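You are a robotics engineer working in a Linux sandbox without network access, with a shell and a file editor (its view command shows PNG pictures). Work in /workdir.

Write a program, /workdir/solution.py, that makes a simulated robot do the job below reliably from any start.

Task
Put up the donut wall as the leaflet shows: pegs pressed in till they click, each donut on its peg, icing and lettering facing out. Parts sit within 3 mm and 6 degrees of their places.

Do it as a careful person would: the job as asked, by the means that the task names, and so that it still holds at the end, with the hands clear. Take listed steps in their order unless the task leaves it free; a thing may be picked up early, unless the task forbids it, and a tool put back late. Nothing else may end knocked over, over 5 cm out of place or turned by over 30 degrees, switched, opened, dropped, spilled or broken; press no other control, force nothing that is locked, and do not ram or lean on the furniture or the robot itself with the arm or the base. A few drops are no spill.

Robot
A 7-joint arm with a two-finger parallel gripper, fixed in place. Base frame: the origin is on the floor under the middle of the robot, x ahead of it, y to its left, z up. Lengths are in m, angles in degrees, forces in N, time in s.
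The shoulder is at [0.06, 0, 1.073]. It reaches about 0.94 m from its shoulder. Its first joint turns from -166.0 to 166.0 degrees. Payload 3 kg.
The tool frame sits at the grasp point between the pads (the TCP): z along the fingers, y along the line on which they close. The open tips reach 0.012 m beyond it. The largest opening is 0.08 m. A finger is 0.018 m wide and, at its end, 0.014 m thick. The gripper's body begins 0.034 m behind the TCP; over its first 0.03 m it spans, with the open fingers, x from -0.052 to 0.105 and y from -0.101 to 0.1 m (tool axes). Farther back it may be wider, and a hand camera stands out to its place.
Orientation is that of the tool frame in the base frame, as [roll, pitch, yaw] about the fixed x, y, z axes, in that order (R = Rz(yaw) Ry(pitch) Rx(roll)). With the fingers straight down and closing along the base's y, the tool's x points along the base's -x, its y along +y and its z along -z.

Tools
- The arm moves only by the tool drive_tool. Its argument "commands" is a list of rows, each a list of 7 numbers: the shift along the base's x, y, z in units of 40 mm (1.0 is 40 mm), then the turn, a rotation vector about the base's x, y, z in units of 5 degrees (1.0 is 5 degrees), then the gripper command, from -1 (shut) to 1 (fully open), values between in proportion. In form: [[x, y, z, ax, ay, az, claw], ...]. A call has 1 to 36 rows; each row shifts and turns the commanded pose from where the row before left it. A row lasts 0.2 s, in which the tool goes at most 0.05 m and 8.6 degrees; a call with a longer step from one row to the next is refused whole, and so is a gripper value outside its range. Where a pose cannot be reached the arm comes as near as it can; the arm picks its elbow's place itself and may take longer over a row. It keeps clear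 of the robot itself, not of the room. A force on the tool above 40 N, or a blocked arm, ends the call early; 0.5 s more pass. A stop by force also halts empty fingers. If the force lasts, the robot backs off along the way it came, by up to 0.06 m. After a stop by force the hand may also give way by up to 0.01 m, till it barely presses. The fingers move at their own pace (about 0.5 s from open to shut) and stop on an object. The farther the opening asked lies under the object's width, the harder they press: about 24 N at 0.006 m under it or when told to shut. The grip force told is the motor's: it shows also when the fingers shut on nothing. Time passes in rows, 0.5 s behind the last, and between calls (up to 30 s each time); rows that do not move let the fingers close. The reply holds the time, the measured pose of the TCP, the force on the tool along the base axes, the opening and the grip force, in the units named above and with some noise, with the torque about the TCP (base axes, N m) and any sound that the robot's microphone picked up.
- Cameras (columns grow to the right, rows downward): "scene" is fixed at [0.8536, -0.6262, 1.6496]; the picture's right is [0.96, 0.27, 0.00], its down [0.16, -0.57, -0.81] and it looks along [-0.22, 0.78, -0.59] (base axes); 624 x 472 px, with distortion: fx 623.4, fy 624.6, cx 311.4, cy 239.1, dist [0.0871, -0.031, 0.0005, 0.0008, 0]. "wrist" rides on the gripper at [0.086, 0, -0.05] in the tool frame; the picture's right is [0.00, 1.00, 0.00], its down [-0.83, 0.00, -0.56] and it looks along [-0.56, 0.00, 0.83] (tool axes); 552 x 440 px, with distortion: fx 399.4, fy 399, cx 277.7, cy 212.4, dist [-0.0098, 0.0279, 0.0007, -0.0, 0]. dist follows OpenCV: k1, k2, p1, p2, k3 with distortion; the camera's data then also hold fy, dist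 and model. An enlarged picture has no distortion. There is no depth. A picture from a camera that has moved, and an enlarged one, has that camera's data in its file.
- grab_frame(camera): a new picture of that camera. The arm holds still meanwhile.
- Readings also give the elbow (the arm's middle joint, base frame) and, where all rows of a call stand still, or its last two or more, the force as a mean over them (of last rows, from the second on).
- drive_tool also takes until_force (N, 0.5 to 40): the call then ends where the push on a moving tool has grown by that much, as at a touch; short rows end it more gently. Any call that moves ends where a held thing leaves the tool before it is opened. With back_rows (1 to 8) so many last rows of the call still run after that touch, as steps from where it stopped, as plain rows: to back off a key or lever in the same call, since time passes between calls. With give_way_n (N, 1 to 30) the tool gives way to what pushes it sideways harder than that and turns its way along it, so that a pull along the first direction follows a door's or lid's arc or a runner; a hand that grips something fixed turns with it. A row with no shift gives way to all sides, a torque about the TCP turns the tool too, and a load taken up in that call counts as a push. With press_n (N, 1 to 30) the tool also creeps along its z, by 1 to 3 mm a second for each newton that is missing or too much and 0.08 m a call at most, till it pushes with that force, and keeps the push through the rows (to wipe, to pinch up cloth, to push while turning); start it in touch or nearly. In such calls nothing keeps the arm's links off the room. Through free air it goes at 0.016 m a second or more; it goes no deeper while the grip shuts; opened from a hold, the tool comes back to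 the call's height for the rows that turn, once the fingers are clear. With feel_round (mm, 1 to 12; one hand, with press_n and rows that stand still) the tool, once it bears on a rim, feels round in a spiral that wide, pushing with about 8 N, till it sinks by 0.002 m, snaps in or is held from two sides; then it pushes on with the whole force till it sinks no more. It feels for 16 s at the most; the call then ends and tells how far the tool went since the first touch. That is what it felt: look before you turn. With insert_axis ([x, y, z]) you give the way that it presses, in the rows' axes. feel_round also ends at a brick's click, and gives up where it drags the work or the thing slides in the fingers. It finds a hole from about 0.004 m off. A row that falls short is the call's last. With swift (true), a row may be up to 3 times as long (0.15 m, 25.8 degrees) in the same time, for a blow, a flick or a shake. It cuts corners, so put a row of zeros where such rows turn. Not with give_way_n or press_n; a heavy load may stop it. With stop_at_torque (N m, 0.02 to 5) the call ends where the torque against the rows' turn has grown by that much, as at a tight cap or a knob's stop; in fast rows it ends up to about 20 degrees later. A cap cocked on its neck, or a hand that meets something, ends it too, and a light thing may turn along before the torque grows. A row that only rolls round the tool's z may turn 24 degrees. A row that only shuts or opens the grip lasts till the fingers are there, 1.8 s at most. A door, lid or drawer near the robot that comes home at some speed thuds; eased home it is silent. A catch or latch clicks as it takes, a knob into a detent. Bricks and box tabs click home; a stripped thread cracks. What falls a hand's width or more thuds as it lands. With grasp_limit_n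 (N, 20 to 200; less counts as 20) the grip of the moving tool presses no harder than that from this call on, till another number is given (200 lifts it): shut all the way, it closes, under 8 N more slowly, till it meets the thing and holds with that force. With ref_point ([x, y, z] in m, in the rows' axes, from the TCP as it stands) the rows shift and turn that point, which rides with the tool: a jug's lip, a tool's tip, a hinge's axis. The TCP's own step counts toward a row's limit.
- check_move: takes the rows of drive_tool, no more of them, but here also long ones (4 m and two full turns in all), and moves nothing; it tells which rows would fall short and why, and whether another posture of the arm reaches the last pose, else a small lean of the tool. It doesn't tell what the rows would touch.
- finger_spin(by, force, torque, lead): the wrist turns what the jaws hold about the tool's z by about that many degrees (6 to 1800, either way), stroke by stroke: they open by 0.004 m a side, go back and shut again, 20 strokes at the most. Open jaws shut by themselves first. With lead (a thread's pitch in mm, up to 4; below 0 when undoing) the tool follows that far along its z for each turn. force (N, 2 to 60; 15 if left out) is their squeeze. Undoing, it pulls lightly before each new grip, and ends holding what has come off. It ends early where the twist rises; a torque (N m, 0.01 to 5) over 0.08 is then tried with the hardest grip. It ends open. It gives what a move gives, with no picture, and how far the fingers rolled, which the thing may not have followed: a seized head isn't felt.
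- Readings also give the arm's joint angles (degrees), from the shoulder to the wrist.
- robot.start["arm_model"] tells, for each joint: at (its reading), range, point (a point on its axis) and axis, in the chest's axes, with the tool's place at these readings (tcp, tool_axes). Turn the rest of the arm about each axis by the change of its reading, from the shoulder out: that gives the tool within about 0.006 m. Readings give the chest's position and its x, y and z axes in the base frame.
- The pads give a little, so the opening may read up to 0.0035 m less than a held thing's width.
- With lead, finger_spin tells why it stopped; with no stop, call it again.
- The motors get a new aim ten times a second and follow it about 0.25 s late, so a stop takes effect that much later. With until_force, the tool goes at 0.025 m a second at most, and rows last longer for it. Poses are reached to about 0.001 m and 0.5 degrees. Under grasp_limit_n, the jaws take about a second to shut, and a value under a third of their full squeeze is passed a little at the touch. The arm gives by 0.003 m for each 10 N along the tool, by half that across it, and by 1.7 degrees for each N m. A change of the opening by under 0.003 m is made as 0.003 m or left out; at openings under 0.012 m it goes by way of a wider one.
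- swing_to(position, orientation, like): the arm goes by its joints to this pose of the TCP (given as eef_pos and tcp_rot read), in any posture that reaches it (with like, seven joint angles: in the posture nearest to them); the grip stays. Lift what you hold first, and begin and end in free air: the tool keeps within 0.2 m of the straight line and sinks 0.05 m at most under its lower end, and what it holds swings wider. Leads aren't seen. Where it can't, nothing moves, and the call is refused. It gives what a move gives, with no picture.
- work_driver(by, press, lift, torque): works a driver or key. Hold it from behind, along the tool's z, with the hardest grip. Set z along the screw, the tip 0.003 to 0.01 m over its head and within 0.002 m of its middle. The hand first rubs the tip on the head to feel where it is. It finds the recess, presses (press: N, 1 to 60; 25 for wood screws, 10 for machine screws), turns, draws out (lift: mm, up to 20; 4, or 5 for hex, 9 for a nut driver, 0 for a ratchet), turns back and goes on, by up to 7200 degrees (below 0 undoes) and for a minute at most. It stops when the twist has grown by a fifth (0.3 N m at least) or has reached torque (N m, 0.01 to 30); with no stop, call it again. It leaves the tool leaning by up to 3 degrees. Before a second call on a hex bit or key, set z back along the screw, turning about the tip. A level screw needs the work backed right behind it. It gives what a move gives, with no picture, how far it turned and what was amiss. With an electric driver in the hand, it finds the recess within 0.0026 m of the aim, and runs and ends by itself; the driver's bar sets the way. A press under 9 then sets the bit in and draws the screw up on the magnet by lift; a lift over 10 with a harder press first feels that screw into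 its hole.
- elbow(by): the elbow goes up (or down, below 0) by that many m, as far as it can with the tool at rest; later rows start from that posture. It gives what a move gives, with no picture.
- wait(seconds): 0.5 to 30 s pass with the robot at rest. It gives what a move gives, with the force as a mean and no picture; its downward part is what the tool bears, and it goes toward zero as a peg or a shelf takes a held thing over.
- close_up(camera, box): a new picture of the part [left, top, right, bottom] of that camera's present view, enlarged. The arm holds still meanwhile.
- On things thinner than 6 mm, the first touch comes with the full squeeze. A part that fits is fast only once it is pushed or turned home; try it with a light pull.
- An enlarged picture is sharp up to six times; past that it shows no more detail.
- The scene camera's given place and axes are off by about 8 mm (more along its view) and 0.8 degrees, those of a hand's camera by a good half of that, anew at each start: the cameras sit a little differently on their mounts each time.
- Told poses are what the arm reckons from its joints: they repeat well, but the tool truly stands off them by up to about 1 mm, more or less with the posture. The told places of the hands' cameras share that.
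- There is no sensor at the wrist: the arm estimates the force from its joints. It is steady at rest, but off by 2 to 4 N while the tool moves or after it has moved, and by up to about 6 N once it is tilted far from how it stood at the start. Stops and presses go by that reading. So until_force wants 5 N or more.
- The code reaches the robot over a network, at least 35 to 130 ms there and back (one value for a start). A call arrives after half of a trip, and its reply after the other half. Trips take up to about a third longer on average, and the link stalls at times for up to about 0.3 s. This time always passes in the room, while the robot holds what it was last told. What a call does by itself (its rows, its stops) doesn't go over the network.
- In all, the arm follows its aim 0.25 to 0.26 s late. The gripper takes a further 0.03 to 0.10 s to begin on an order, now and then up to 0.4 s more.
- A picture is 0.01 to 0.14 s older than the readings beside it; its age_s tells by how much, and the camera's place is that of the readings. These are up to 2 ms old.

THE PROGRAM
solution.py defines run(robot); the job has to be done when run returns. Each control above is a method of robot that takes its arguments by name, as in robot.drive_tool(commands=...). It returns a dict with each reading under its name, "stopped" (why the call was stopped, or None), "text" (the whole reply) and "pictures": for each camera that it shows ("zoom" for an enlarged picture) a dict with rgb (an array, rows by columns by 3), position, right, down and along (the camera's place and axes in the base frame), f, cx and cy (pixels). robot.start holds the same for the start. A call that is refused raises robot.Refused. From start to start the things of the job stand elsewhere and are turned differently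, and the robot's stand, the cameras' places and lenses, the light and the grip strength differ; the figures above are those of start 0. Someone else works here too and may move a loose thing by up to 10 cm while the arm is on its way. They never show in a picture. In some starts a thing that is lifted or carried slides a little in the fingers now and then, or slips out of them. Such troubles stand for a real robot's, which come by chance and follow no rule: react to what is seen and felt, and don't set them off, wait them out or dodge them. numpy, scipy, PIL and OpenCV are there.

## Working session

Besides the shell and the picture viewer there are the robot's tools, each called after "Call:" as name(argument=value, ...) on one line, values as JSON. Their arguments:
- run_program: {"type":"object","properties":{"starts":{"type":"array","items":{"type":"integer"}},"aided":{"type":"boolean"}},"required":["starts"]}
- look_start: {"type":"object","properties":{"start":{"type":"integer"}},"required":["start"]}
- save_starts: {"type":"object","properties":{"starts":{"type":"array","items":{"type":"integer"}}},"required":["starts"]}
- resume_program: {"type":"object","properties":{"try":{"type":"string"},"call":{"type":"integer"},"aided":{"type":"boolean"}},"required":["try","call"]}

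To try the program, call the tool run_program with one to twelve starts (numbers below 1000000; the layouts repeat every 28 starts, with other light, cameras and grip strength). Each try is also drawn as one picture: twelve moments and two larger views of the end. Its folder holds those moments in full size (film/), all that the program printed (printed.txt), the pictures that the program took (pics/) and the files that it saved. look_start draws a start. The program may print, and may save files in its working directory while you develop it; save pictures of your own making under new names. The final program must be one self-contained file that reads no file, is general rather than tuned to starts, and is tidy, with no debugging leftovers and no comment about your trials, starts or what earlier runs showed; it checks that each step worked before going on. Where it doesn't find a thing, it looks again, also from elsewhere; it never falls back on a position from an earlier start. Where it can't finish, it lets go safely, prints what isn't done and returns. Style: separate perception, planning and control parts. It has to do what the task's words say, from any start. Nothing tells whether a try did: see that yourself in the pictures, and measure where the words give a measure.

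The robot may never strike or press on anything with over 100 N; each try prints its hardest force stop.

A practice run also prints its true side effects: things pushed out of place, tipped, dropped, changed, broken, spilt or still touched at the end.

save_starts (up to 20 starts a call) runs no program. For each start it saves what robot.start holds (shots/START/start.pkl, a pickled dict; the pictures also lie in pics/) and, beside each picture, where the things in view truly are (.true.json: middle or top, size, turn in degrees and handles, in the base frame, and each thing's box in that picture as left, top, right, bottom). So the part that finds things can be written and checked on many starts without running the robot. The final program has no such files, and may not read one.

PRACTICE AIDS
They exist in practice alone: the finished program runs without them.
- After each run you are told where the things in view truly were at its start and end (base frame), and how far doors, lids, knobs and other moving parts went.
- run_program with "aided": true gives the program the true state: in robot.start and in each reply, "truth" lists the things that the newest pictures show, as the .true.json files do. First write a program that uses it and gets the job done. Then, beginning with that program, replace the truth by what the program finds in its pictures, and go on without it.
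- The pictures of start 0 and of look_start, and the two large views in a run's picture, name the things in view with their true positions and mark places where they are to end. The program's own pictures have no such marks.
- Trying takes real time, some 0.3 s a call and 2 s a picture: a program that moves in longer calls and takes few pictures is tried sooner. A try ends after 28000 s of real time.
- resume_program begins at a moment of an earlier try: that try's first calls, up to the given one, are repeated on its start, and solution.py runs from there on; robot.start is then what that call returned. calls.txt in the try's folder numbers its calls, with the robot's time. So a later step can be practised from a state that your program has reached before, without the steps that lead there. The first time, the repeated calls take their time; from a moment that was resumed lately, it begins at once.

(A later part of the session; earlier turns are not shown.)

```bash
cd /workdir && sed -n 1,380p src/d3_job.py
```

```text
# ------------------------------------------------------------------------------------------------
# Control: the job
# ------------------------------------------------------------------------------------------------
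WALL = ("board", "foot")


class Job(Bench):
    """The leaflet's steps. Each raises Trouble if it did not work, and can then be tried again."""

    def __init__(self, robot):
        super().__init__(robot)
        self.foot = self.board = self.sign = self.peg_holder = None
        self.standing_pegs, self.loose_donuts = [], []
        self.board_up = self.sign_up = self.sign_handled = False
        self.pegs_in, self.donuts_on = set(), set()
        self.hole_offsets, self.flaws = [], []

    @property
    def seat(self):
        """Where the board stands in the foot."""
        return self.foot @ shift(SLOT_X, 0, FOOT[2] - SLOT[2])

    @property
    def ahead(self):
        return heading(self.foot[:, 0])

    # The foot ------------------------------------------------------------------------------------
    def find_the_foot(self):
        arm = self.arm
        arm.move(shift(0, 0, max(1.15 - place(arm.tool)[2], 0)) @ arm.tool)
        for distance, azimuth in itertools.product((0.62, 0.48), (40, 5, 75, -25, 105, -55)):
            picture = self.view(SHOULDER * (1, 1, 0) + distance * bearing(azimuth) + TABLE_Z * Z, [azimuth], [74, 66], 0.58,
                                but=["foot"])
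            foot = picture and find_foot(picture)
            if foot is not None:
                self.note_foot(foot)
                if self.table is None:
                    self.table, arm.gain = self.foot, white_balance([picture], foot)
                    self.room.furnish(self.table)
                return
        raise Missing("the marble foot was not found")

    def note_foot(self, foot):
        self.foot = standing(*place(foot)[:2], heading(foot[:, 0]))
        self.room.things["foot"] = [Box.on(self.foot, FOOT)]

    def calibrate_camera(self):
        pictures = []
        for azimuths, elevations, distance, roll in CALIBRATION_VIEWS:
            options = [Option(0.2 * (i + j) + 0.01 * abs(twist),
                              [viewpoint(carry(self.foot, FOOT[2] * Z), self.ahead + azimuth, elevation, distance, roll + twist)])
                       for i, azimuth in enumerate(azimuths) for j, elevation in enumerate(elevations) for twist in either_way(30)]
            if self.begin([option for option in options if self.room.hand_gap(option.tools, 0.08)[0] > 0.02]):
                pictures.append(self.look(but=["foot"]))
        foot, mount, support = calibrate(pictures, self.foot) if len(pictures) > 2 else (None, None, 0)
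        if support < 0.75:
            self.find_the_foot()
            raise Trouble("the camera could not be calibrated on the foot")
        self.arm.mount, self.arm.gain = mount, white_balance(pictures, foot)
        self.note_foot(foot)

    # The board -----------------------------------------------------------------------------------
    def find_the_board(self):
        for picture in self.survey(["left"], but=["board", "board holder"]):
            board = find_board(picture)
            if board is not None:
                self.note_board(board)
                self.room.expect_unseen(0.06)
                return
        raise Missing("the board was not found")

    def note_board(self, board):
        self.board = board
        self.room.things["board"] = board_boxes(board)
        if apart(board, self.seat)[0] > 0.05:
            self.room.things["board holder"] = [Box.on(board @ shift(0, 0, -0.008), BOARD_HOLDER)]

    def see_board(self):
        """Measures the board from close by, wherever it stands."""
        picture = self.view(carry(self.board, 0.12 * Z), heading(self.board[:, 0]) + np.array(either_way(25, 45)), (50, 60),
                            0.36, but=[*WALL, "board holder"])
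        if picture and apart(self.board, self.seat)[0] < 0.05:
            board = fit_wall(picture, self.seat, range(len(HOLES)), (), 0.8)
            board = fit_board(picture, self.board) if board is None else board
        else:
            board = picture and find_board(picture)
        if board is None:
            self.find_the_board()
            raise Trouble("the board is not where it was")
        self.note_board(board)

    def board_ways(self, hold):
        """The options for bringing the board so held into the slot, by either corner."""
        return [Option(0, [self.seat @ stage @ hold for stage in [shift(0, 0, 0.03) @ corner_first(side)[0], np.eye(4)]], side)
                for side in (1, -1)]

    def take_board(self):
        arm, later = self.arm, self.room.supposing(board=[])
        option = self.begin(grasps(self.room, self.board, BOARD_HOLDS, 0.05, 0.06, 0.05),
                            lambda option: later.choose(self.board_ways(option.hold), option.joints))
        if not option:
            raise Trouble("the board is out of reach")
        self.look()  # DEV
        self.pinch(option.tools[1], 0.05, BOARD[0], board_boxes(self.board), upright=True)
        hold = inverse(self.board) @ arm.tool
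        self.room.things["board"] = []
        arm.move(shift(0, 0, 0.05) @ arm.aim, speed=0.08)
        return hold

    def slot_board(self, hold, side):
        """Lowers the held board into the slot. Returns how far above its seat it comes to bear."""
        arm = self.arm
        stages = [self.seat @ stage @ hold for stage in corner_first(side)]
        arm.arrive(stages[0])
        if all(arm.toward(stage, 0.02, until_force=14) for stage in stages[1:]):
            if arm.toward(shift(0, 0, -0.008) @ self.seat @ hold, 0.02, until_force=8):
                return np.inf
        print("board miss", (place(inverse(self.seat) @ arm.tool @ inverse(hold)) * 1000).round(1))  # DEV
        return place(inverse(self.seat) @ arm.tool @ inverse(hold))[2]

    def board_seated(self):
        way, twist = difference(np.eye(4), inverse(self.seat) @ self.board)
        print("board seen", (way * 1000).round(1), twist.round(1))  # DEV
        return np.linalg.norm(way[:2]) < 0.008 and way[2] < 0.004 and abs(twist[0]) < 1.2

    def put_up_board(self):
        arm = self.arm
        self.note_board(self.board)
        self.see_board()
        if not self.board_seated():
            hold, tried = self.take_board(), []
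            for _ in range(4):
                option = self.begin([way._replace(cost=5 * tried.count(way.hold)) for way in self.board_ways(hold)])
                if not option:
                    raise Trouble("the slot is out of reach")
                if not shows_foot(self.look(but=["foot"]), self.foot):
                    self.put_back()
                    self.note_board(self.board)
                    self.find_the_foot()
                    self.calibrate_camera()
                    raise Trouble("the foot is not where it was")
                if self.slot_board(hold, option.hold) < 0.017:
                    break
                tried.append(option.hold)
                arm.move(shift(0, 0, 0.05) @ arm.tool, speed=0.08)
            else:
                raise Trouble("the board did not go into the slot")
            self.note_board(arm.tool @ inverse(hold))
            self.let_go(0.05, 0.06)
            self.see_board()
            if not self.board_seated():
                raise Trouble("the board is not down in the slot")
        self.board_up = True
        self.note_wall(self.seat)

    # The wall as it stands -----------------------------------------------------------------------
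    def note_wall(self, board):
        """Takes over how the seated board leans, and enters what is on it."""
        self.board = self.seat @ turn(Y, np.clip(lean_of(board), -ROCK, ROCK))
        self.room.things.update({
            "board": board_boxes(self.board),
            "hung sign": [Box.on(self.board @ shift(0, 0, BOARD[2]), SIGN)] * self.sign_up,
            "hung pegs": [peg_box(on_wall(self.board, index)) for index in self.pegs_in],
            "hung donuts": [box for index in self.donuts_on for box in donut_boxes(donut_place(self.board, index))]})

    def see_wall(self, picture):
        """The board's pose as this picture has it."""
        board = fit_wall(picture, self.board, set(range(len(HOLES))) - self.pegs_in, self.pegs_in - self.donuts_on)
        if board is None:
            raise Trouble("the board is not where it was")
        print("wall", (place(inverse(self.seat) @ board) * 1000).round(1), difference(np.eye(4), inverse(self.seat) @ board)[1].round(1))  # DEV
        self.note_wall(board)
        return board

    def wall_views(self, sides):
        """Pictures of the wall from the front and so far to the sides, in all of which the board is at self.board."""
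        pictures, boards = [], []
        for side in sides:
            picture = self.view(carry(self.seat, (-0.02, 0, 0.135)), self.ahead + side + np.array(either_way(10, 20)),
                                (45, 53, 61), 0.32, but=[*WALL, "hung sign", "hung donuts"])
            if picture:
                boards.append(self.see_wall(picture.behind(self.room.things["hung sign"] + self.room.things["hung donuts"])))
                pictures.append(picture)
        if not pictures:
            raise Trouble("found no view of the wall")
        self.note_wall(self.seat @ turn(Y, np.mean([lean_of(board) for board in boards])))
        return [aligned(picture, board, self.board) for picture, board in zip(pictures, boards)]

    def for_the_hand(self, board):
        """Where the hand finds the board that the camera shows at this pose, going by the pegs that went in."""
        return board @ shift(0, *np.median(self.hole_offsets + [(0, 0.0012)], 0))

    # The sign ------------------------------------------------------------------------------------
    def find_standing_sign(self, everywhere):
        """The sign that stands on the table, facing as it does, or None."""
        for sign in itertools.chain([self.sign], map(find_sign, self.survey(["left", "behind", "front"], everywhere=everywhere))):
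            if sign is None or not self.on_table(sign):
                continue
            self.note_sign(sign)
            across = heading(sign[:, 0]) + (180 if sign[:2, 0] @ (place(sign) - SHOULDER)[:2] < 0 else 0)
            for sides in ([0, 180, 30, -30, 150, -150], [180, 45, -45, 135, -135]):
                picture = self.view(carry(sign, 0.02 * Z), across + np.array(sides), (55, 65, 42), 0.22)
                for close in (find_sign(picture), fit_sign(picture, sign)) if picture else ():
                    facing = None if close is None else lettering(picture, close)
                    if facing is not None:
                        return facing
        return None

    def find_fallen_sign(self):
        """The sign, however it lies, or None."""
        first = [] if self.sign is None else [carry(self.sign, SIGN[2] / 2 * Z)]
        for sign, pictures in self.find_fallen(sign_shape(), self.survey(["behind", "left", "front"]), [], first):
            for read in (lettering, slotted):
                sign = next((told for picture in pictures if sign is not None and (told := read(picture, sign)) is not None), None)
            if sign is not None:
                return sign
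        return None

    def find_the_sign(self):
        sign = None if self.sign_handled else self.find_standing_sign(everywhere=True)
        self.note_sign(self.find_fallen_sign() if sign is None else sign)
        if self.sign is None:
            raise Missing("the sign was not found")

    def note_sign(self, sign):
        self.sign = sign
        self.room.things["sign"] = [] if sign is None else [Box.on(sign, SIGN)]

    def sign_way(self, hold):
        tools = [self.seat @ shift(0, 0, BOARD[2] + rise) @ hold for rise in (0.04, 0)]
        clear = box_gaps(np.array(tools), HAND_BOXES + finger_boxes(0.05), [Box.on(self.seat, BOARD)]).min() > 0.004
        return [Option(0, tools)] * bool(clear)

    def sign_grasp(self, room, sign):
        """The grasp that takes the sign from this pose straight to its tab, or None."""
        holds = SIGN_HOLDS if sign[2, 2] > 0.9 else [(cost, hold) for cost, hold in SIGN_END_HOLDS
                                                     if abs(hold[0, 1]) > 0.99 and hold[2, 3] > SIGN[2] / 2]
        return room.choose(grasps(room.supposing(sign=[Box.on(sign, SIGN)]), sign, holds, 0.05, 0.06, 0.05), self.arm.joints,
                           lambda option: room.choose(self.sign_way(option.hold), option.joints))

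    def take_sign(self, option, width):
        """Returns the hold in which the sign ends up."""
        arm, up = self.arm, np.abs(self.sign[2, :3]).round(1)
        arm.travel(option.joints)
        sign = fit_sign(self.look(), self.sign, np.r_[0.003 * (1 - up), up], 0.005)
        if sign is None:
            raise Trouble("the sign is not where it was")
        tool = sign @ option.hold
        sign, self.sign_handled = pinched(sign, tool), True
        self.pinch(tool, width, SIGN[np.argmax(np.abs(option.hold[:3, 1]))], [Box.on(sign, SIGN)], upright=sign[2, 2] > 0.9)
        hold = inverse(sign) @ arm.tool
        self.room.things["sign"] = []
        arm.move(shift(0, 0, 0.05) @ arm.aim, speed=0.1)
        return hold

    def fetch_sign(self):
        """Brings the sign to a handier spot. If it has fallen over it is stood on end, from where it can be taken upright."""
        upright, clearance = self.sign[2, 2] > 0.9, clearance_in(self.see_table())
        later = self.room.supposing(board=board_boxes(self.seat), sign=[])

        def rest(option):
            return np.eye(4) if upright else on_end(option.hold)

        def spot_for(option):
            hold = rest(option) @ inverse(pinched(np.eye(4), option.hold)) @ option.hold
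            return self.room.choose(free_places(self.room.supposing(sign=[]), clearance, hold, [Box.on(rest(option), SIGN)]),
                                    option.joints, lambda spot: self.sign_grasp(later, spot.hold @ rest(option)))

        for width, back in ((0.075, 0.06), (0.07, 0.05), (0.062, 0.04)):
            holds = SIGN_FETCHES if upright else SIGN_END_HOLDS
            option = self.room.choose(grasps(self.room, self.sign, holds, width, back, 0.05), self.arm.joints, spot_for)
            if option:
                spot = spot_for(option)
                self.take_sign(option, width)
                self.put_down(spot)
                self.note_sign(spot.hold @ rest(option))
                return
        raise Trouble("the sign is out of reach")

    def ready_sign(self):
        """Fetches the sign beforehand if the board, once it is up, would be in the way."""
        self.note_sign(self.find_fallen_sign() if self.sign_handled else self.find_standing_sign(everywhere=False))
        if self.sign is not None and not self.sign_grasp(self.room.supposing(board=board_boxes(self.seat)), self.sign):
            self.fetch_sign()

    def sign_error(self, pictures):
        """How far the sign is off its place on the tab, or None if it is not there."""
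        home = self.board @ shift(0, 0, BOARD[2])
        sign = fit_hung_sign(pictures, home)
        print("sign seen", sign is not None and [part.round(4) for part in difference(np.eye(4), inverse(home) @ sign)])  # DEV
        return None if sign is None else apart(sign, home)

    def put_up_sign(self):
        arm = self.arm
        self.find_the_sign()
        option = self.sign_grasp(self.room, self.sign)
        if not option:
            self.fetch_sign()
            raise Trouble("the sign had to be set down anew first")
        hold = self.take_sign(option, 0.05)
        option = self.begin(self.sign_way(hold))
        if not option:
            raise Trouble("the tab is out of reach")
        seated = option.tools[1]
        arm.arrive(shift(0, 0, TAB[2] + 0.005) @ seated)
        arm.toward(shift(0, 0, -0.004) @ seated, 0.02, until_force=7)
        for feel in (3, 6):
            print("sign miss", (difference(seated, arm.tool)[0] * 1000).round(1))  # DEV
            if difference(seated, arm.tool)[0][2] > 0.006:
                arm.press(8, -Z, feel)
        if difference(seated, arm.tool)[0][2] > 0.008:
            arm.move(shift(0, 0, 0.03) @ arm.tool, speed=0.05)
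            raise Trouble("the sign did not go onto the tab")
        self.sign_up = True
        self.note_sign(None)
        self.note_wall(self.board)
        self.let_go(0.05, 0.06)
        self.sign_error(self.wall_views([0]))

    # The pegs ------------------------------------------------------------------------------------
    def find_the_pegs(self):
        for holder in itertools.chain([self.peg_holder], map(find_peg_holder, self.survey(["left", "front"]))):
            if holder is None or not self.on_table(holder):
                continue
            for picture in itertools.islice(self.close_views(carry(holder, 0.03 * Z), 0.25), 2):
                close = find_peg_holder(picture)
                if close is not None:
                    seats = [close @ shift(seat) for seat in PEG_SEATS]
                    self.peg_holder = close
                    self.note_pegs([seat for seat in seats if shows_peg(picture, seat) is not False])
                    self.room.expect_unseen(0.022)
                    return
        raise Missing("the pegs were not found")

    def note_pegs(self, pegs):
        self.standing_pegs = pegs
        self.room.things["pegs"] = [Box.on(self.peg_holder, PEG_HOLDER)] + [peg_box(peg) for peg in pegs]

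    def peg_ways(self, index, hold):
        """The options for bringing a peg so held into its hole, rolled as the hand needs; best with the camera on top."""
        options = []
        for roll in range(0, 360, 15):
            rolled = turn(Z, roll) @ upright_hold(hold)
            tools = [on_wall(self.seat, index, out) @ rolled for out in (0.06, 0)]
            tools.append(tools[1] @ shift(0, 0, -0.06))
            gap = self.room.hand_gap(tools, 0.03).min()
            if gap > 0.004:
                options.append(Option(25 * (0.15 - place(rolled @ CAMERA)[0]) + 200 * max(0.01 - gap, 0), tools, rolled))
        return options

    def grip_peg(self, peg, hold):
        """Takes and lifts the peg. Returns the hold."""
        arm = self.arm
        self.pinch(peg @ hold, 0.03, 2 * PEG_RADIUS, [peg_box(peg)])
        hold = inverse(peg) @ arm.tool
        arm.move(shift(0, 0, 0.02) @ arm.aim, speed=0.04)
        arm.move(shift(0, 0, 0.055) @ arm.aim)
        return hold

    def take_standing_peg(self, pegs):
        """Returns the hold, and the pegs that are left. Till they are noted again, none counts as known."""
        options = []
        for peg in pegs:
            rank = 8 * carry(inverse(self.foot), place(peg))[1] + 3 * self.mishaps_at(peg)
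            options += [option._replace(cost=option.cost + rank, hold=(peg, option.hold))
                        for option in grasps(self.room, peg, PEG_HOLDS, 0.03, 0.055, 0.03)]
        option = self.begin(options)
        if not option:
            raise Trouble("no peg is within reach")
        (guess, hold), self.standing_pegs = option.hold, []
        self.mishaps.append(guess)
        peg = fit_peg(self.look(), guess, 0.003, 0)
        if peg is None:
            raise Trouble("the peg is not where it was")
        return self.grip_peg(peg, hold), [other for other in pegs if other is not guess]

    def take_fallen_peg(self, index):
        """Takes a peg that is not in its holder so that it can go into this hole. Returns the hold."""
```

```bash
cd /workdir && sed -n 380,730p src/d3_job.py
```

```text
        """Takes a peg that is not in its holder so that it can go into this hole. Returns the hold."""
        self.note_pegs([])
        known = self.room.boxes_of("hung pegs", "hung donuts", "donuts")
        for peg, _ in self.find_fallen(peg_shape(), self.survey(["front", "left"]), known):
            room = self.room.supposing(fallen=[peg_box(peg)])
            option = room.choose(grasps(room, peg, PEG_HOLDS + LYING_PEG_HOLDS, 0.03, 0.055, 0.03), self.arm.joints,
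                                 lambda option: self.room.choose(self.peg_ways(index, option.hold), option.joints))
            if option:
                self.arm.travel(option.joints)
                if not lies_there(self.look(), peg_shape(), peg):
                    raise Trouble("the peg is not where it was")
                return self.grip_peg(peg, option.hold)
        raise Missing("no peg was found within reach")

    def push_home(self, hole, hold, feel):
        """Presses the held peg into the hole. Returns whether it is fast; if not, it is out again."""
        arm, axis = self.arm, -hole[:3, 2]
        near, touching = (hole @ shift(0, 0, PEG_TENON + gap) @ hold for gap in (0.008, 0))
        arm.arrive(near, point=place(inverse(hold)))
        arm.clicked = False
        arm.toward(touching, 0.02, until_force=8)
        arm.press(8, axis, feel)
        for newtons in (10, 13):
            if not arm.clicked:
                arm.press(newtons, axis)
        print("peg", arm.clicked, (place(inverse(hole) @ arm.tool @ inverse(hold)) * 1000).round(1))  # DEV
        if arm.clicked:
            return True
        home = carry(inverse(hole), place(arm.tool @ inverse(hold)))[2] < 0
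        if home:
            arm.toward(shift(-0.004 * axis) @ arm.tool, 0.02)
        return not arm.toward(near, 0.02, until_force=6 if home else 14) and home

    def press_peg(self, index):
        arm = self.arm
        if not self.standing_pegs:
            self.find_the_pegs()
        pegs = [peg for peg in self.standing_pegs if self.mishaps_at(peg) < 3]
        hold, others = self.take_standing_peg(pegs) if pegs else (self.take_fallen_peg(index), [])
        option = self.begin(self.peg_ways(index, hold))
        if not option:
            raise Trouble("the hole is out of reach")
        hold = option.hold
        for feel in (3, 5, 7):
            picture = self.look(but=[*WALL, "load"])
            board = self.see_wall(picture.behind([box.moved(picture.tool) for box in arm.load.boxes]))
            hole = pose(on_wall(self.seat @ turn(Y, ROCK / 2), index)[:3, :3], place(on_wall(self.for_the_hand(board), index)))
            if self.push_home(hole, hold, feel):
                break
            arm.move(option.tools[0])
        else:
            raise Trouble("the peg did not click in")
        self.hole_offsets.append(carry(inverse(board), place(arm.tool @ inverse(hold)))[1:] - HOLES[index])
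        self.pegs_in.add(index)
        self.note_pegs(others)
        self.note_wall(self.board)
        arm.toward(shift(0.002 * hole[:3, 2]) @ arm.tool, 0.02)
        self.let_go(0.03, 0.06)

    # The donuts ----------------------------------------------------------------------------------
    def note_donuts(self, donuts):
        self.loose_donuts = donuts
        self.room.things["donuts"] = [box for _, donut in donuts for box in donut_boxes(donut)]

    def see_donuts(self, picture):
        """Takes in the loose donuts that the picture shows, and forgets those that it shows to be gone."""
        def gone(face, donut):
            return (picture.shows(carry(donut, grid([-0.03, 0.03], [-0.03, 0.03], [0]))).all()
                    and picture.looks_down_on(place(donut)) and face_of(picture, donut) != face)

        seen = [item for item in find_donuts(picture, [donut for _, donut in self.loose_donuts]) if self.on_table(item[1])]
        self.note_donuts(seen + [(face, donut) for face, donut in self.loose_donuts
                                 if all(apart(donut, other)[0] > 0.035 for _, other in seen) and not gone(face, donut)])
        return seen

    def other_donuts(self, donut):
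        return [(face, other) for face, other in self.loose_donuts if apart(other, donut)[0] > 0.02]

    def measure_donut(self, face, guess):
        """The loose donut as two close pictures show it, and one of the pictures; or None if it is not there."""
        pictures = []
        for picture in self.close_views(place(guess), 0.16, (48, 58, 38, 68)):
            near = [donut for other, donut in self.see_donuts(picture) if other == face and apart(donut, guess)[0] < 0.02]
            if near:
                pictures, guess = pictures + [picture], near[0]
            if len(pictures) == 2 or len(self.other_donuts(guess)) == len(self.loose_donuts):
                break
        donut, support = best_donut(pictures, guess, face) if pictures else (guess, 0)
        print("measured", face, place(donut), np.degrees(np.arccos(donut[2, 2])).round(), len(pictures), round(support, 2))  # DEV
        if support > 0.45:
            donut = along_axis(Z if donut[2, 2] > np.cos(np.radians(4.5)) else donut[:3, 2], place(donut))
            return above_table(donut, donut_shape(face)), pictures[0]
        self.note_donuts(self.other_donuts(guess))
        return None

    def flat_donut(self, colour):
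        """The handiest of the known donuts that lie with this icing up, as measure_donut gives it."""
        for _ in range(4):
            known = [donut for face, donut in self.loose_donuts if face == colour]
            measured = known and self.measure_donut(colour, min(known, key=lambda donut: apart(donut, shift(SHOULDER))[0]
                                                                + self.mishaps_at(donut)))
            if measured:
                return measured
        return None

    def fallen_donut(self, colour):
        """A donut of this colour that lies in any way, or one whose icing cannot be seen; and a picture of it."""
        def pictures():
            for picture in self.survey(["front", "right"]):
                self.see_donuts(picture)
                known[:] = self.room.boxes_of("hung pegs", "hung donuts") + [
                    box for face, donut in self.loose_donuts if face not in (colour, "dough") for box in donut_boxes(donut)]
                yield picture

        known = []
        for donut, close in self.find_fallen(donut_shape(colour), pictures(), known):
            if donut[2, 2] < 0.8 or face_of(close[0], donut) in (colour, None):
                return donut, close[0]
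        return None

    def find_a_donut(self, colour):
        found, surveys = self.flat_donut(colour), self.survey(["right", "front"], everywhere=False)
        while not found and (picture := next(surveys, None)):
            self.see_donuts(picture)
            found = self.flat_donut(colour)
        found = found or self.fallen_donut(colour) or self.flat_donut(colour)
        if not found:
            raise Missing(f"no {colour} donut was found")
        return found

    def donut_grasps(self, donut, picture, holds):
        """Grasps of the donut; those that bring a fingertip down on the slate cost more."""
        others = [box for _, other in self.other_donuts(donut) for box in donut_boxes(other)]
        options = []
        for option in grasps(self.room.supposing(donuts=others), donut, holds, 0.07, 0.06, 0.06):
            tips = carry(option.tools[1], grid([-0.011, 0, 0.011], [-0.052, -0.04, -0.03, 0.03, 0.04, 0.052], [0.012]))
            low = tips[:, 2].min() < TABLE_Z + 0.008
            options.append(option._replace(cost=option.cost + 12 * low * slate_share(picture, tips)))
        return options

    def clasp(self, colour, donut, tool, width):
        """Takes gentle hold of a donut. Returns a function that tells the hold from a picture, or None if it cannot."""
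        arm = self.arm
        self.descend(tool, width)
        for opening, enough in ((0.0503, 0.8), (0.049, 0.4)):
            arm.grip(0.058, 20)
            arm.grip(opening, 20)
            squeezes = []
            for _ in range(4):
                arm.rest(0.5)
                squeezes.append(arm.squeeze)
            print("clasp", arm.opening, squeezes)  # DEV
            if np.mean(squeezes[1:]) > enough:
                break
        else:
            self.let_go(width, 0.06)
            raise Trouble("the fingers missed the donut")
        hold, first = upright_hold(inverse(donut) @ arm.tool), arm.look()

        def hold_in(picture):
            motion = slid(first, picture, hold)
            return None if motion is None else inverse(motion) @ hold

        self.hold(donut_boxes(donut), lambda: in_hand(arm.look(), donut_shape(colour), hold))
        return hold_in

    def take_donut(self, colour, donut, option):
        arm = self.arm
        arm.travel(option.joints)
        self.mishaps.append(donut)
        picture = self.look()
        if not lies_there(picture, donut_shape(colour), donut):
            self.see_donuts(picture)
            raise Trouble("the donut is not where it was")
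        hold_in = self.clasp(colour, donut, option.tools[1], 0.07)
        self.note_donuts(self.other_donuts(donut))
        arm.move(shift(0, 0, 0.06) @ arm.aim, speed=0.1)
        return hold_in

    def lay_out_donut(self, colour, donut, picture):
        """Takes a donut that cannot be hung as it lies, and lays it on a free spot with the icing up."""
        table = self.see_table()
        self.see_donuts(table)
        clearance, room, spots = clearance_in(table), self.room.supposing(unseen=[]), {}

        def spot_for(option):
            hold = upright_hold(option.hold)
            key = tuple(hold[2].round(3))
            if key not in spots:
                over = laying(hold)[1]
                spots[key] = room.choose(free_places(room, clearance, over @ hold, donut_boxes(shift(place(over)))), option.joints)
            return spots[key]

        options = [option._replace(cost=option.cost + laying(upright_hold(option.hold))[0])
                   for option in self.donut_grasps(donut, picture, TURNING_HOLDS)]
        option = self.room.choose(options, self.arm.joints, spot_for)
        if not option:
            self.mishaps.append(donut)
            raise Trouble("found no way to lay the donut out")
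        print("lay out", option.cost, upright_hold(option.hold)[2], laying(upright_hold(option.hold))[1][2])  # DEV
        self.take_donut(colour, donut, option)
        self.put_down(spot_for(option))
        self.see_donuts(next(self.close_views(place(spot_for(option).hold), 0.3), None) or self.look())

    def donut_way(self, index, hold):
        tools = [on_wall(self.board, index, out) @ hold for out in (0.085, DONUT_STANDOFF)]
        return [Option(0, tools)] if self.room.hand_gap(tools, 0.064, but=["hung donuts"]).min() > 0.002 else []

    def release_donut(self, peg, hold, hold_in):
        """Brings the held donut, which is round the peg or before it, to its place, and lets go of it there."""
        arm = self.arm
        arm.load = arm.load._replace(present=None)
        for _ in range(2):
            arm.arrive(peg @ shift(0, 0, DONUT_STANDOFF) @ hold, 0.04, place(inverse(hold)))
            now = hold_in(arm.look())
            if now is None or apart(inverse(now), inverse(hold))[0] < 0.001:
                break
            hold = now
        self.let_go(0.064, 0.08)

    def hang_donut(self, index):
        arm, colour = self.arm, ICINGS[index]
        donut, picture = self.find_a_donut(colour)
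        options = self.donut_grasps(donut, picture, DONUT_HOLDS) if donut[2, 2] > 0.6 and face_of(picture, donut) == colour else []
        option = self.room.choose(options, arm.joints,
                                  lambda option: self.room.choose(self.donut_way(index, upright_hold(option.hold)), option.joints))
        if not option:
            self.lay_out_donut(colour, donut, picture)
            raise Trouble("the donut had to be laid out first")
        hold_in = self.take_donut(colour, donut, option)
        if not self.begin(self.donut_way(index, upright_hold(option.hold))):
            raise Trouble("the peg is out of reach")
        picture = self.look(but=[*WALL, "load"])
        hold = hold_in(picture)
        if hold is None:
            if arm.load.present():
                raise Trouble("the donut has slid too far in the fingers")
            arm.load = Load()
            raise Dropped("the donut has left the fingers")
        picture = picture.behind([box.moved(picture.tool) for box in arm.load.boxes])
        board = self.see_wall(picture)
        peg = on_wall(self.for_the_hand(board), index)
        arm.arrive(peg @ shift(0, 0, 0.058) @ hold, point=place(inverse(hold)))
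        self.release_donut(peg, hold, hold_in)
        if face_of(self.look(but=WALL), donut_place(board, index)) != colour:
            if fit_hung_donut(self.wall_views([-30, 30]), self.board, index) is None:
                raise Dropped("the donut did not stay on its peg")
        self.donuts_on.add(index)
        self.note_wall(self.board)

    # Truing up -----------------------------------------------------------------------------------
    def move_donut(self, index, donut):
        """Takes hold of a hung donut again and brings it to its place."""
        room = self.room.supposing(**{"hung donuts": [box for other in self.donuts_on - {index}
                                                      for box in donut_boxes(donut_place(self.board, other))]})
        holds = [(cost + 3 * shallow, hold) for shallow in (0, 1) for cost, hold in round_holds(0.004 + 0.003 * shallow, either_way(12, 24))
                 if hold[1, 1] < -0.999]
        offset = inverse(on_wall(self.board, index)) @ donut
        offset = pose(turn(X, difference(np.eye(4), offset)[1][0])[:3, :3], (-DONUT_SAG, 0, offset[2, 3]))
        option = self.begin(grasps(room, on_wall(self.board, index) @ offset, holds, 0.066, 0.07, 0))
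        if not option:
            raise Trouble("the hung donut is out of reach")
        peg = on_wall(self.for_the_hand(self.see_wall(self.look(but=WALL))), index)
        hold_in = self.clasp(ICINGS[index], peg @ offset, peg @ offset @ option.hold, 0.066)
        self.arm.load = Load()
        self.arm.arrive(peg @ shift(DONUT_SAG, 0, 0) @ offset @ option.hold, 0.02)
        self.release_donut(peg, option.hold, hold_in)

    def right_board(self):
        """Pushes the board upright by the end of its top middle peg."""
        arm = self.arm
        tools = [[on_wall(self.for_the_hand(self.seat), 1, PEG_BODY + 0.012 + out) @ downward((0, 0, 0), 0) @ turn(Y, tilt)
                  for out in (0.05, 0.014, -0.002)] for tilt in either_way(15)]
        option = self.begin([Option(rank, way) for rank, way in enumerate(tools)])
        if not option:
            raise Trouble("the board is out of reach")
        arm.grip(0)
        arm.arrive(option.tools[1])
        arm.toward(option.tools[2], 0.01, until_force=9)
        arm.move(option.tools[0], speed=0.05)
        arm.grip(0.05)

    def inspect(self, allowed):
        """Measures the wall and notes its flaws. Returns the donuts that are further off than allowed."""
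        pictures, astray, self.flaws = self.wall_views([-30, 30, 0]), {}, []
        if self.sign_up and self.sign_error(pictures) is None:
            self.flaws.append("the sign is not seen on its tab")
        for index in sorted(self.donuts_on):
            donut = fit_hung_donut(pictures, self.board, index)
            if donut is None:
                print("donut", index, "not seen")  # DEV
                if all(face_of(picture, donut_place(self.board, index)) != ICINGS[index] for picture in pictures):
                    self.donuts_on.remove(index)
                continue
            way, twist = difference(np.eye(4), inverse(donut_place(self.board, index)) @ donut)
            print("donut", index, (way * 1000).round(1), twist.round(1))  # DEV
            if abs(way[2]) > allowed or abs(twist[0]) > 3.5:
                astray[index] = donut
            if abs(way[2]) > 0.003 or abs(twist[0]) > 6:
                self.flaws.append(f"donut {index + 1} is off its place")
        print("lean", round(lean_of(self.board), 2))  # DEV
        self.note_wall(self.board)
        return astray

    # The whole -----------------------------------------------------------------------------------
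    def attempt(self, step, *arguments, tries=6):
        """Tries a step till it works. Returns whether it did."""
        while tries > 0:
            try:
                step(*arguments)
                return True
            except Trouble as trouble:
                print(f"{step.__name__}: {trouble}")
                tries -= 3 if isinstance(trouble, Missing) else 1
                if isinstance(trouble, Dropped):
                    self.arm.rest(2)
                    self.arm.robot.grab_frame(camera="scene")  # DEV
                    self.look()  # DEV
            if self.arm.load.boxes:
                with contextlib.suppress(Trouble):
                    self.put_back()
        return False

    def hang_donuts(self, count):
        """Hangs the donuts that are missing on the first so many pegs, and trues up all that hang."""
        for allowed in (0.0014, 0.0019, 0.0024, 1):
            for index in sorted((self.pegs_in & set(range(count))) - self.donuts_on):
                self.attempt(self.hang_donut, index, tries=9)
            hung = len(self.donuts_on)
            astray = self.inspect(allowed)
            if allowed == 1 or not astray and len(self.donuts_on) == hung:
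                break
            for index, donut in astray.items():
                self.attempt(self.move_donut, index, donut, tries=1)
        if lean_of(self.board) < -0.9 and 1 in self.pegs_in:
            self.attempt(self.right_board, tries=2)
            self.inspect(1)

    def do(self):
        if not all(self.attempt(step) for step in (self.find_the_foot, self.find_the_board, self.calibrate_camera)):
            return
        self.attempt(self.ready_sign, tries=3)
        if not self.attempt(self.put_up_board):
            return
        self.attempt(self.put_up_sign, tries=9)
        for index in PEG_ORDER:
            self.attempt(self.press_peg, index, tries=8)
        for count in (3, 6):
            self.attempt(self.hang_donuts, count, tries=2)
```

```bash
cd /workdir && cat src/b3_small.py src/b5_fallen.py
```

```text
# ------------------------------------------------------------------------------------------------
# Perception: the pegs
# ------------------------------------------------------------------------------------------------
PEG_SEATS = grid([-PEG_PITCH / 2, PEG_PITCH / 2], [-PEG_PITCH, 0, PEG_PITCH], [PEG_HOLDER[2]])
BRASS = unit(GOLD + 0.5 * WARM)


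def is_brass(warm, gold):
    return (gold > 42) & (warm > 14)


def peg_outline(eye):
    """The silhouette of a peg's body."""
    angles = np.arctan2(eye[1], eye[0]) + np.linspace(0, 2 * np.pi, 24, endpoint=False)
    out = np.c_[np.cos(angles), np.sin(angles), 0 * angles]
    inner = (out @ eye > PEG_RADIUS) == (eye[2] > PEG_BODY / 2)
    rim = np.where(inner[:, None], PEG_RADIUS * out, 0.0053 * out + (PEG_BODY - 0.0015) * Z)
    parts = [curve(rim, np.cross(Z, out), -out + np.outer(2 * inner - 1, Z), BRASS)]
    graze = np.arccos(min(1, PEG_RADIUS / np.linalg.norm(eye[:2])))
    if graze > 1:
        for side in (bearing(np.degrees(angles[0] + graze)), bearing(np.degrees(angles[0] - graze))):
            parts.append(edge(PEG_RADIUS * side + (PEG_BODY - 0.003) * Z, PEG_RADIUS * side, -side, BRASS, 0.003))
    return np.concatenate(parts)


def shows_peg(picture, peg):
    """Whether there is brass along the peg's axis; None if that is hidden."""
    _, warm, gold = picture.tones_at(carry(peg, grid([-0.002, 0.002], [-0.002, 0.002], np.linspace(0.012, 0.038, 9))))
    return bool(np.mean(is_brass(warm, gold)) > 0.5) if len(warm) > 12 else None


def find_peg_holder(picture):
    """The block of pale wood in which pegs stand, or None."""
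    centre = ground(picture, TABLE_Z + PEG_HOLDER[2])
    cell = 0.002 if picture.scale(place(centre)) > 1200 else 0.003
    plan = Plan(picture, centre, 150 * cell, cell)
    wood = (plan.gold > 5) & (plan.warm > 7) & (plan.light > 12) | plan.glare

    def score(mean):
        inside = np.min([mean(0, (0, i * 0.038), (0, j * 0.064)) for i in (-1, 1) for j in (-1, 1)], 0)
        flanks = [mean(0, (side * 0.046, side * 0.06), (-0.06, 0.06)) for side in (-1, 1)]
        flanks += [mean(0, (-0.036, 0.036), (side * 0.072, side * 0.086)) for side in (-1, 1)]
        return inside - np.mean(flanks, 0) + 4 * np.minimum(mean(1, (-0.045, 0.045), (-0.07, 0.07)), 0.05)

    strength, frame = plan.search([wood, is_brass(plan.warm, plan.gold)], score, 4.0)
    if strength < 0.55:
        return None
    frame, support, _ = fit([picture], lambda eye: box_outline(PEG_HOLDER, eye, GOLD),
                            standing(*place(frame)[:2], heading(frame[:, 0])), FLAT)
    return frame if support > 0.5 else None


def fit_peg(picture, guess, offset, tilt):
    """The peg that is at most about so far off and so tilted from the guess, or None."""
    peg, support, _ = fit([picture], peg_outline, guess, [offset, offset, 0, tilt, tilt, 0], 0.006, swell=1.0)
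    return peg if support > 0.55 and shows_peg(picture, peg) else None


# ------------------------------------------------------------------------------------------------
# Perception: the donuts
# ------------------------------------------------------------------------------------------------
RIM_TINTS = {"pink": unit(WARM - 0.4 * GOLD + 0.4 * LIGHT), "brown": unit(WARM - 0.5 * GOLD),
             "white": unit(LIGHT + 0.3 * GOLD), "dough": unit(0.5 * WARM + 0.6 * GOLD + LIGHT)}


def donut_outline(eye, colour):
    """The outer silhouette of a donut, and that of its hole."""
    angles = np.linspace(0, 2 * np.pi, 48, endpoint=False)
    out = np.c_[np.cos(angles), np.sin(angles), 0 * angles]
    ring, tube = (DONUT_RADIUS + DONUT_HOLE) / 2, np.array([1, 1, 0]) * (DONUT_RADIUS - DONUT_HOLE) / 2 + Z * DONUT_HEIGHT / 2
    sight = unit(eye - ring * out)
    normal = unit(out * np.abs(sight[:, 2:]) - Z * np.sign(sight[:, 2:]) * (sight * out).sum(1, keepdims=True))
    parts = []
    for side in (1, -1):
        points = ring * out + side * tube * unit(tube * normal)
        tangents = np.roll(points, -1, 0) - np.roll(points, 1, 0)
        tint = np.where(points[:, 2:] < -0.002, RIM_TINTS["dough"], RIM_TINTS[colour])
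        samples = curve(points, tangents, -side * normal, tint)
        if side > 0:
            parts.append(samples)
        elif abs(unit(eye)[2]) > 0.68:
            parts.append(samples[(np.abs(out @ unit(eye)) > 0.85 * (1 - unit(eye)[2] ** 2))][::2])
    return np.concatenate(parts)


def face_of(picture, donut):
    """The colour of the donut's face that is turned to the camera, or None if it is no donut's."""
    side = np.sign(carry(inverse(donut), picture.eye)[2])
    spots = [radius * bearing(angle) + side * 0.008 * Z for radius in (0.014, 0.018, 0.022) for angle in range(0, 360, 6)]
    samples = picture.tones_at(carry(donut, spots))
    if len(samples[0]) < 40:
        return None
    light, warm, gold = np.median(samples, 1)
    if warm < 12:
        return "white" if abs(gold) < 12 and light > 28 else None
    if gold > 14:
        return "dough"
    if gold < -30 or gold < -20 and light > 60:
        return "pink"
    return "brown" if gold < -8 else None


def fit_donut(pictures, guess, colour, reach=0.004):
    """The donut's pose near the guess, and the share of its outline that was found."""
    return fit(pictures, lambda eye: donut_outline(eye, colour), guess, [0.006, 0.006, 0.003, 8, 8, 0], reach)[:2]


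def best_donut(pictures, guess, colour):
    """As fit_donut; if that fits badly, other tilts and distances are tried."""
    best, away = fit_donut(pictures, guess, colour, 0.006), bearing(heading(place(guess) - pictures[0].eye))
    for tilt, further in itertools.product(either_way(18), either_way(0.011)):
        if best[1] < 0.75 and (tilt or further):
            start = along_axis(turn(np.cross(Z, away), tilt)[:3, 2], place(guess) + further * away)
            best = max(best, fit_donut(pictures, start, colour, 0.006), key=lambda found: found[1])
    return best


def rings_in(picture, height):
    """The places where rings of a donut's size seem to lie on a surface at this height."""
    cell = 0.002
    plan = Plan(picture, ground(picture, height + 0.018), 0.45, cell)

    def ring(image, radius):
        steps = [np.round(radius * bearing(angle)[:2] / cell).astype(int) for angle in range(0, 360, 30)]
        return np.array([np.roll(image, -step, (0, 1)) for step in steps])

    def roundness(layer):
        layer = cv2.GaussianBlur(layer, (0, 0), 1.6)
        body = ring(layer, 0.019)
        return np.sort(np.minimum(body, np.median(body, 0)) - ring(layer, 0.035), 0)[1:7].mean(0)

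    light = 30 * np.log(plan.light + 6)
    hollow = np.median(ring(light, 0.018), 0) - cv2.GaussianBlur(light, (0, 0), 1.5)
    pale = np.maximum(roundness(light), roundness(0.5 * light - plan.warm))
    score = np.maximum(roundness((np.abs(plan.gold + 2) + np.maximum(plan.warm - 18, 0)).clip(6, 36)), np.minimum(pale, 2 * hollow))
    score *= ring(plan.shown, 0.022).all(0) * picture.looks_down_on(plan.points)
    peaks = np.argwhere((score > 4) & (score == ndimage.maximum_filter(score, 21)))
    return [shift(picture.at_height(picture.project(plan.points[row, column]), height + 0.0145))
            for row, column in sorted(peaks.tolist(), key=lambda peak: -score[tuple(peak)])[:12]]


def find_donuts(picture, guesses=()):
    """The donuts that lie flat or nearly so, each as the colour of its upper face and its pose."""
    fits, found = [], []
    for guess in [guess for guess in guesses if picture.looks_down_on(place(guess))] + rings_in(picture, TABLE_Z):
        face = face_of(picture, guess)
        if face:
            fits.append((face, *best_donut([picture], guess, face)))
    for face, donut, support in sorted(fits, key=lambda item: -item[2]):
        if (support > (0.62 if face == "white" else 0.45) and face_of(picture, donut) == face
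                and all(apart(donut, other)[0] > 0.03 for _, other in found)):
            found.append((face, donut))
    return found


def clearance_in(picture):
    """A function that tells how far points lie from anything in the picture but the table's bare wood."""
    plan = Plan(picture, ground(picture, TABLE_Z), 0.5, 0.004)
    clutter = ndimage.binary_opening((np.abs(plan.warm - 17) > 9) | (np.abs(plan.gold + 2) > 9), np.ones((2, 2))) | ~plan.shown
    distance = plan.cell * ndimage.distance_transform_edt(~clutter)

    def clearance(points):
        cells = np.round(carry(inverse(plan.frame), points)[..., :2] / plan.cell).astype(int) + plan.middle
        return distance[tuple(cells.clip(0, 2 * plan.middle).T)]

    return clearance


def slate_share(picture, points):
    """The share of these points under which the picture shows the slate."""
    _, warm, _ = picture.tones_at(points * (1, 1, 0) + (TABLE_Z + 0.007) * Z)
    return np.sum(warm < 8) / max(len(warm), 1)


# ------------------------------------------------------------------------------------------------
# Perception: things that have fallen, and may lie in any way
# ------------------------------------------------------------------------------------------------
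PAINTS = {"brass": lambda plan: ndimage.binary_fill_holes(is_brass(plan.warm, plan.gold)),
          "dough": lambda plan: (plan.gold > 12) & (plan.warm > 21),
          "pink": lambda plan: (plan.gold < -22) & (plan.warm > 12),
          "brown": lambda plan: (plan.gold < -8) & (plan.warm > 12),
          "white": lambda plan: (np.abs(plan.gold) < 12) & (plan.warm < 12) & (plan.light > 24),
          "cream": lambda plan: ndimage.binary_fill_holes(is_cream(plan))}

# A thing's surface points for each of its paints, from its middle; that middle in its own frame; the
# attitudes to try; its outline; the poses in which it looks much the same; and the size of a cell.
Shape = collections.namedtuple("Shape", "surfaces middle attitudes outline twins cell")


def turned(profile, spacing):
    """Points on the surface that a line of (radius, z) sweeps round the z axis."""
    line = np.concatenate([np.linspace(a, b, 2 + int(np.linalg.norm(np.subtract(a, b)) / spacing))[1:]
                           for a, b in zip(profile, profile[1:])])
    return np.array([radius * bearing(angle) + z * Z for radius, z in line
                     for angle in np.linspace(0, 360, 1 + int(2 * np.pi * radius / spacing), endpoint=False)])


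def all_directions(count=200):
    """Poses whose z axes are spread evenly over all directions."""
    return [along_axis(np.sqrt(1 - z * z) * bearing(137.508 * k) + z * Z, np.zeros(3))
            for k, z in enumerate(np.linspace(-1, 1, count))]


def lying_peg_outline(eye):
    side = unit(np.cross(Z, eye))
    tenon = [edge(way * HOLE_RADIUS * side - 0.002 * Z, way * HOLE_RADIUS * side - PEG_TENON * Z, -way * side, BRASS, 0.0015)
             for way in (-1, 1)]
    return np.concatenate([peg_outline(eye), *tenon])


@functools.cache
def peg_shape():
    middle = (PEG_BODY - PEG_TENON) / 2 * Z
    profile = [(0, -PEG_TENON), (0.003, -PEG_TENON), (0.004, -0.007), (0.004, 0), (PEG_RADIUS, 0),
               (PEG_RADIUS, PEG_BODY - 0.002), (0.004, PEG_BODY), (0, PEG_BODY)]
    return Shape({"brass": turned(profile, 0.0007) - middle}, middle, all_directions(), lying_peg_outline,
                 [np.eye(4), shift(2 * middle) @ turn(X, 180)], 0.001)


@functools.cache
def donut_shape(colour):
    half = (DONUT_RADIUS - DONUT_HOLE) / 2
    points = turned([(DONUT_HOLE + half, 0) + bearing(angle)[:2] * (half, DONUT_HEIGHT / 2) for angle in range(0, 361, 6)], 0.0014)
    return Shape({colour: points[points[:, 2] > -0.001], "dough": points[points[:, 2] <= -0.001]}, np.zeros(3), all_directions(),
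                 lambda eye: donut_outline(eye, colour), [np.eye(4)], 0.002)


@functools.cache
def sign_shape():
    points = Box(np.eye(4), SIGN).filled(0.002)
    attitudes = [turn(Z, yaw) @ turn(X, tilt) @ turn(Y, roll) for yaw in range(0, 180, 8)
                 for tilt, roll in [(90, 0)] + list(itertools.product(either_way(15), (0, 45, 90, 135)))]
    return Shape({"cream": points[(np.abs(points) > SIGN / 2 - 1e-4).any(1)]}, SIGN[2] / 2 * Z, attitudes,
                 lambda eye: box_outline(SIGN, eye, None), [np.eye(4)], 0.003)


def painted(plan, picture, paints, known):
    """For each paint, 1 where the plan shows it, -1 where it shows none of them, and 0 elsewhere and on known things."""
    beyond, clear = 2 * plan.points - picture.eye, plan.shown.copy()
    for box in known:
        clear &= ~box.grown(0.003).hides(picture.eye, beyond)
    masks = [ndimage.binary_closing(PAINTS[paint](plan)) for paint in paints]
    bare = ~ndimage.binary_closing(np.any(masks, 0), iterations=2)
    return [np.float32(clear & mask) - (clear & bare) for mask in masks]


def patches(picture, shape, known):
    """The places at which the picture shows a good deal of one of the shape's paints, the likeliest first."""
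    plan, found = Plan(picture, ground(picture, TABLE_Z + 0.037), 0.45, 0.002), []
    area = sum(len(points) for points in shape.surfaces.values()) * shape.cell ** 2 / 8
    for layer in painted(plan, picture, shape.surfaces, known):
        labels, _ = ndimage.label(ndimage.binary_opening((layer > 0) & picture.looks_down_on(plan.points)))
        for label, size in enumerate(np.bincount(labels.ravel()) * plan.cell ** 2 / area):
            if label and 0.12 < size < 3:
                found.append((abs(np.log(size)), picture.at_height(picture.project(plan.points[labels == label].mean(0)), TABLE_Z + 0.015)))
    return [spot for _, spot in sorted(found, key=lambda item: item[0])]


class Sighting:
    """What a picture shows of a shape's paints round a spot, drawn on the plane there that faces the camera."""

    def __init__(self, picture, shape, spot, margin, known=()):
        self.points = np.concatenate(list(shape.surfaces.values()))
        self.paints = np.repeat(np.arange(len(shape.surfaces)), [len(points) for points in shape.surfaces.values()])
        self.half = int(1.4 * np.linalg.norm(self.points, axis=1).max() / shape.cell)
        self.plan = Plan(picture, along_axis(picture.eye - spot, spot), (self.half + 0.5) * shape.cell + margin, shape.cell)
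        self.layers, self.distance = painted(self.plan, picture, shape.surfaces, known), np.linalg.norm(picture.eye - spot)

    def cells(self, points, limit):
        """Where points, given from the spot, fall in a square of cells that reaches so far from it; and their depths."""
        local = points @ self.plan.frame[:3, :3]
        flat = local[:, :2] * self.distance / (self.distance - local[:, 2:]) / self.plan.cell
        return (np.round(flat).astype(int).clip(-limit, limit) + limit).T, local[:, 2]

    def agreement(self, attitude):
        """For each shift of the shape in this attitude, the area that shows the right paint less that which does not; and its area."""
        cells, depths = self.cells(self.points @ attitude[:3, :3].T, self.half)
        stencil, order = np.full((2 * self.half + 1,) * 2, -1), np.argsort(depths)
        stencil[tuple(cells[:, order])] = self.paints[order]
        return (sum(cv2.matchTemplate(layer, np.float32(stencil == paint), cv2.TM_CCORR) for paint, layer in enumerate(self.layers)),
                np.sum(stencil >= 0))


def likeness(pictures, shape, thing, known=()):
    """From -1 to 1, how well the pictures' colours agree with the shape at this pose."""
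    sums = [Sighting(picture, shape, carry(thing, shape.middle), 0, known).agreement(thing) for picture in pictures]
    return sum(score.item() for score, _ in sums) / sum(area for _, area in sums)


def lies_there(picture, shape, thing):
    """Whether the picture agrees with the shape at this pose."""
    again, support, _ = fit([picture], shape.outline, thing, [0.004, 0.004, 0.004, 3, 3, 3], 0.004)
    print("lies there", round(support, 2), round(apart(again, thing)[0], 4), round(likeness([picture], shape, thing), 2))  # DEV
    return support > 0.4 and apart(again, thing)[0] < 0.005 and likeness([picture], shape, thing) > 0.25


def in_hand(picture, shape, hold):
    """Whether the picture shows the shape between the fingers, about as it was held."""
    print("in hand", round(likeness([picture], shape, picture.tool @ inverse(hold)), 2))  # DEV
    return likeness([picture], shape, picture.tool @ inverse(hold)) > 0.1


def above_table(thing, shape):
    """The pose, raised if it has the shape reach into the table."""
    lowest = carry(thing, np.concatenate(list(shape.surfaces.values())) + shape.middle)[:, 2].min()
    return shift(0, 0, max(TABLE_Z - lowest, 0)) @ thing


def locate(pictures, shape, spot, known):
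    """The pose of the shape that lies near the spot, from pictures taken from several sides; or None."""
    for margin in (0.045, 0.012):
        sightings = [Sighting(picture, shape, spot, margin, known) for picture in pictures]
        offsets = grid(*[np.linspace(-margin, margin, 41)] * 3)
        offsets = offsets[offsets[:, 2] + spot[2] > TABLE_Z + 0.003]
        scores = [np.array([sighting.agreement(attitude)[0] for attitude in shape.attitudes]) for sighting in sightings]
        cells = [sighting.cells(offsets, score.shape[1] // 2)[0] for sighting, score in zip(sightings, scores)]
        likely = np.argsort(-sum(score.max(0)[tuple(at)] for score, at in zip(scores, cells)))[:2000]
        totals = sum(score[:, at[0, likely], at[1, likely]] for score, at in zip(scores, cells))
        attitude, offset = np.unravel_index(np.argmax(totals), totals.shape)
        spot = spot + offsets[likely[offset]]
    guess = shift(spot) @ shape.attitudes[attitude] @ shift(-shape.middle)
    fits = [fit(pictures, shape.outline, guess @ twin, [0.003, 0.003, 0.003, 8, 8, 8], 0.005, swell=0.5)[:2] for twin in shape.twins]
    thing, support = max(fits, key=lambda found: found[1] + likeness(pictures, shape, found[0], known))
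    print("located", place(thing), [(round(s, 2), round(likeness(pictures, shape, t, known), 2)) for t, s in fits])  # DEV
    return above_table(thing, shape) if support > 0.4 and likeness(pictures, shape, thing, known) > 0.35 else None
```

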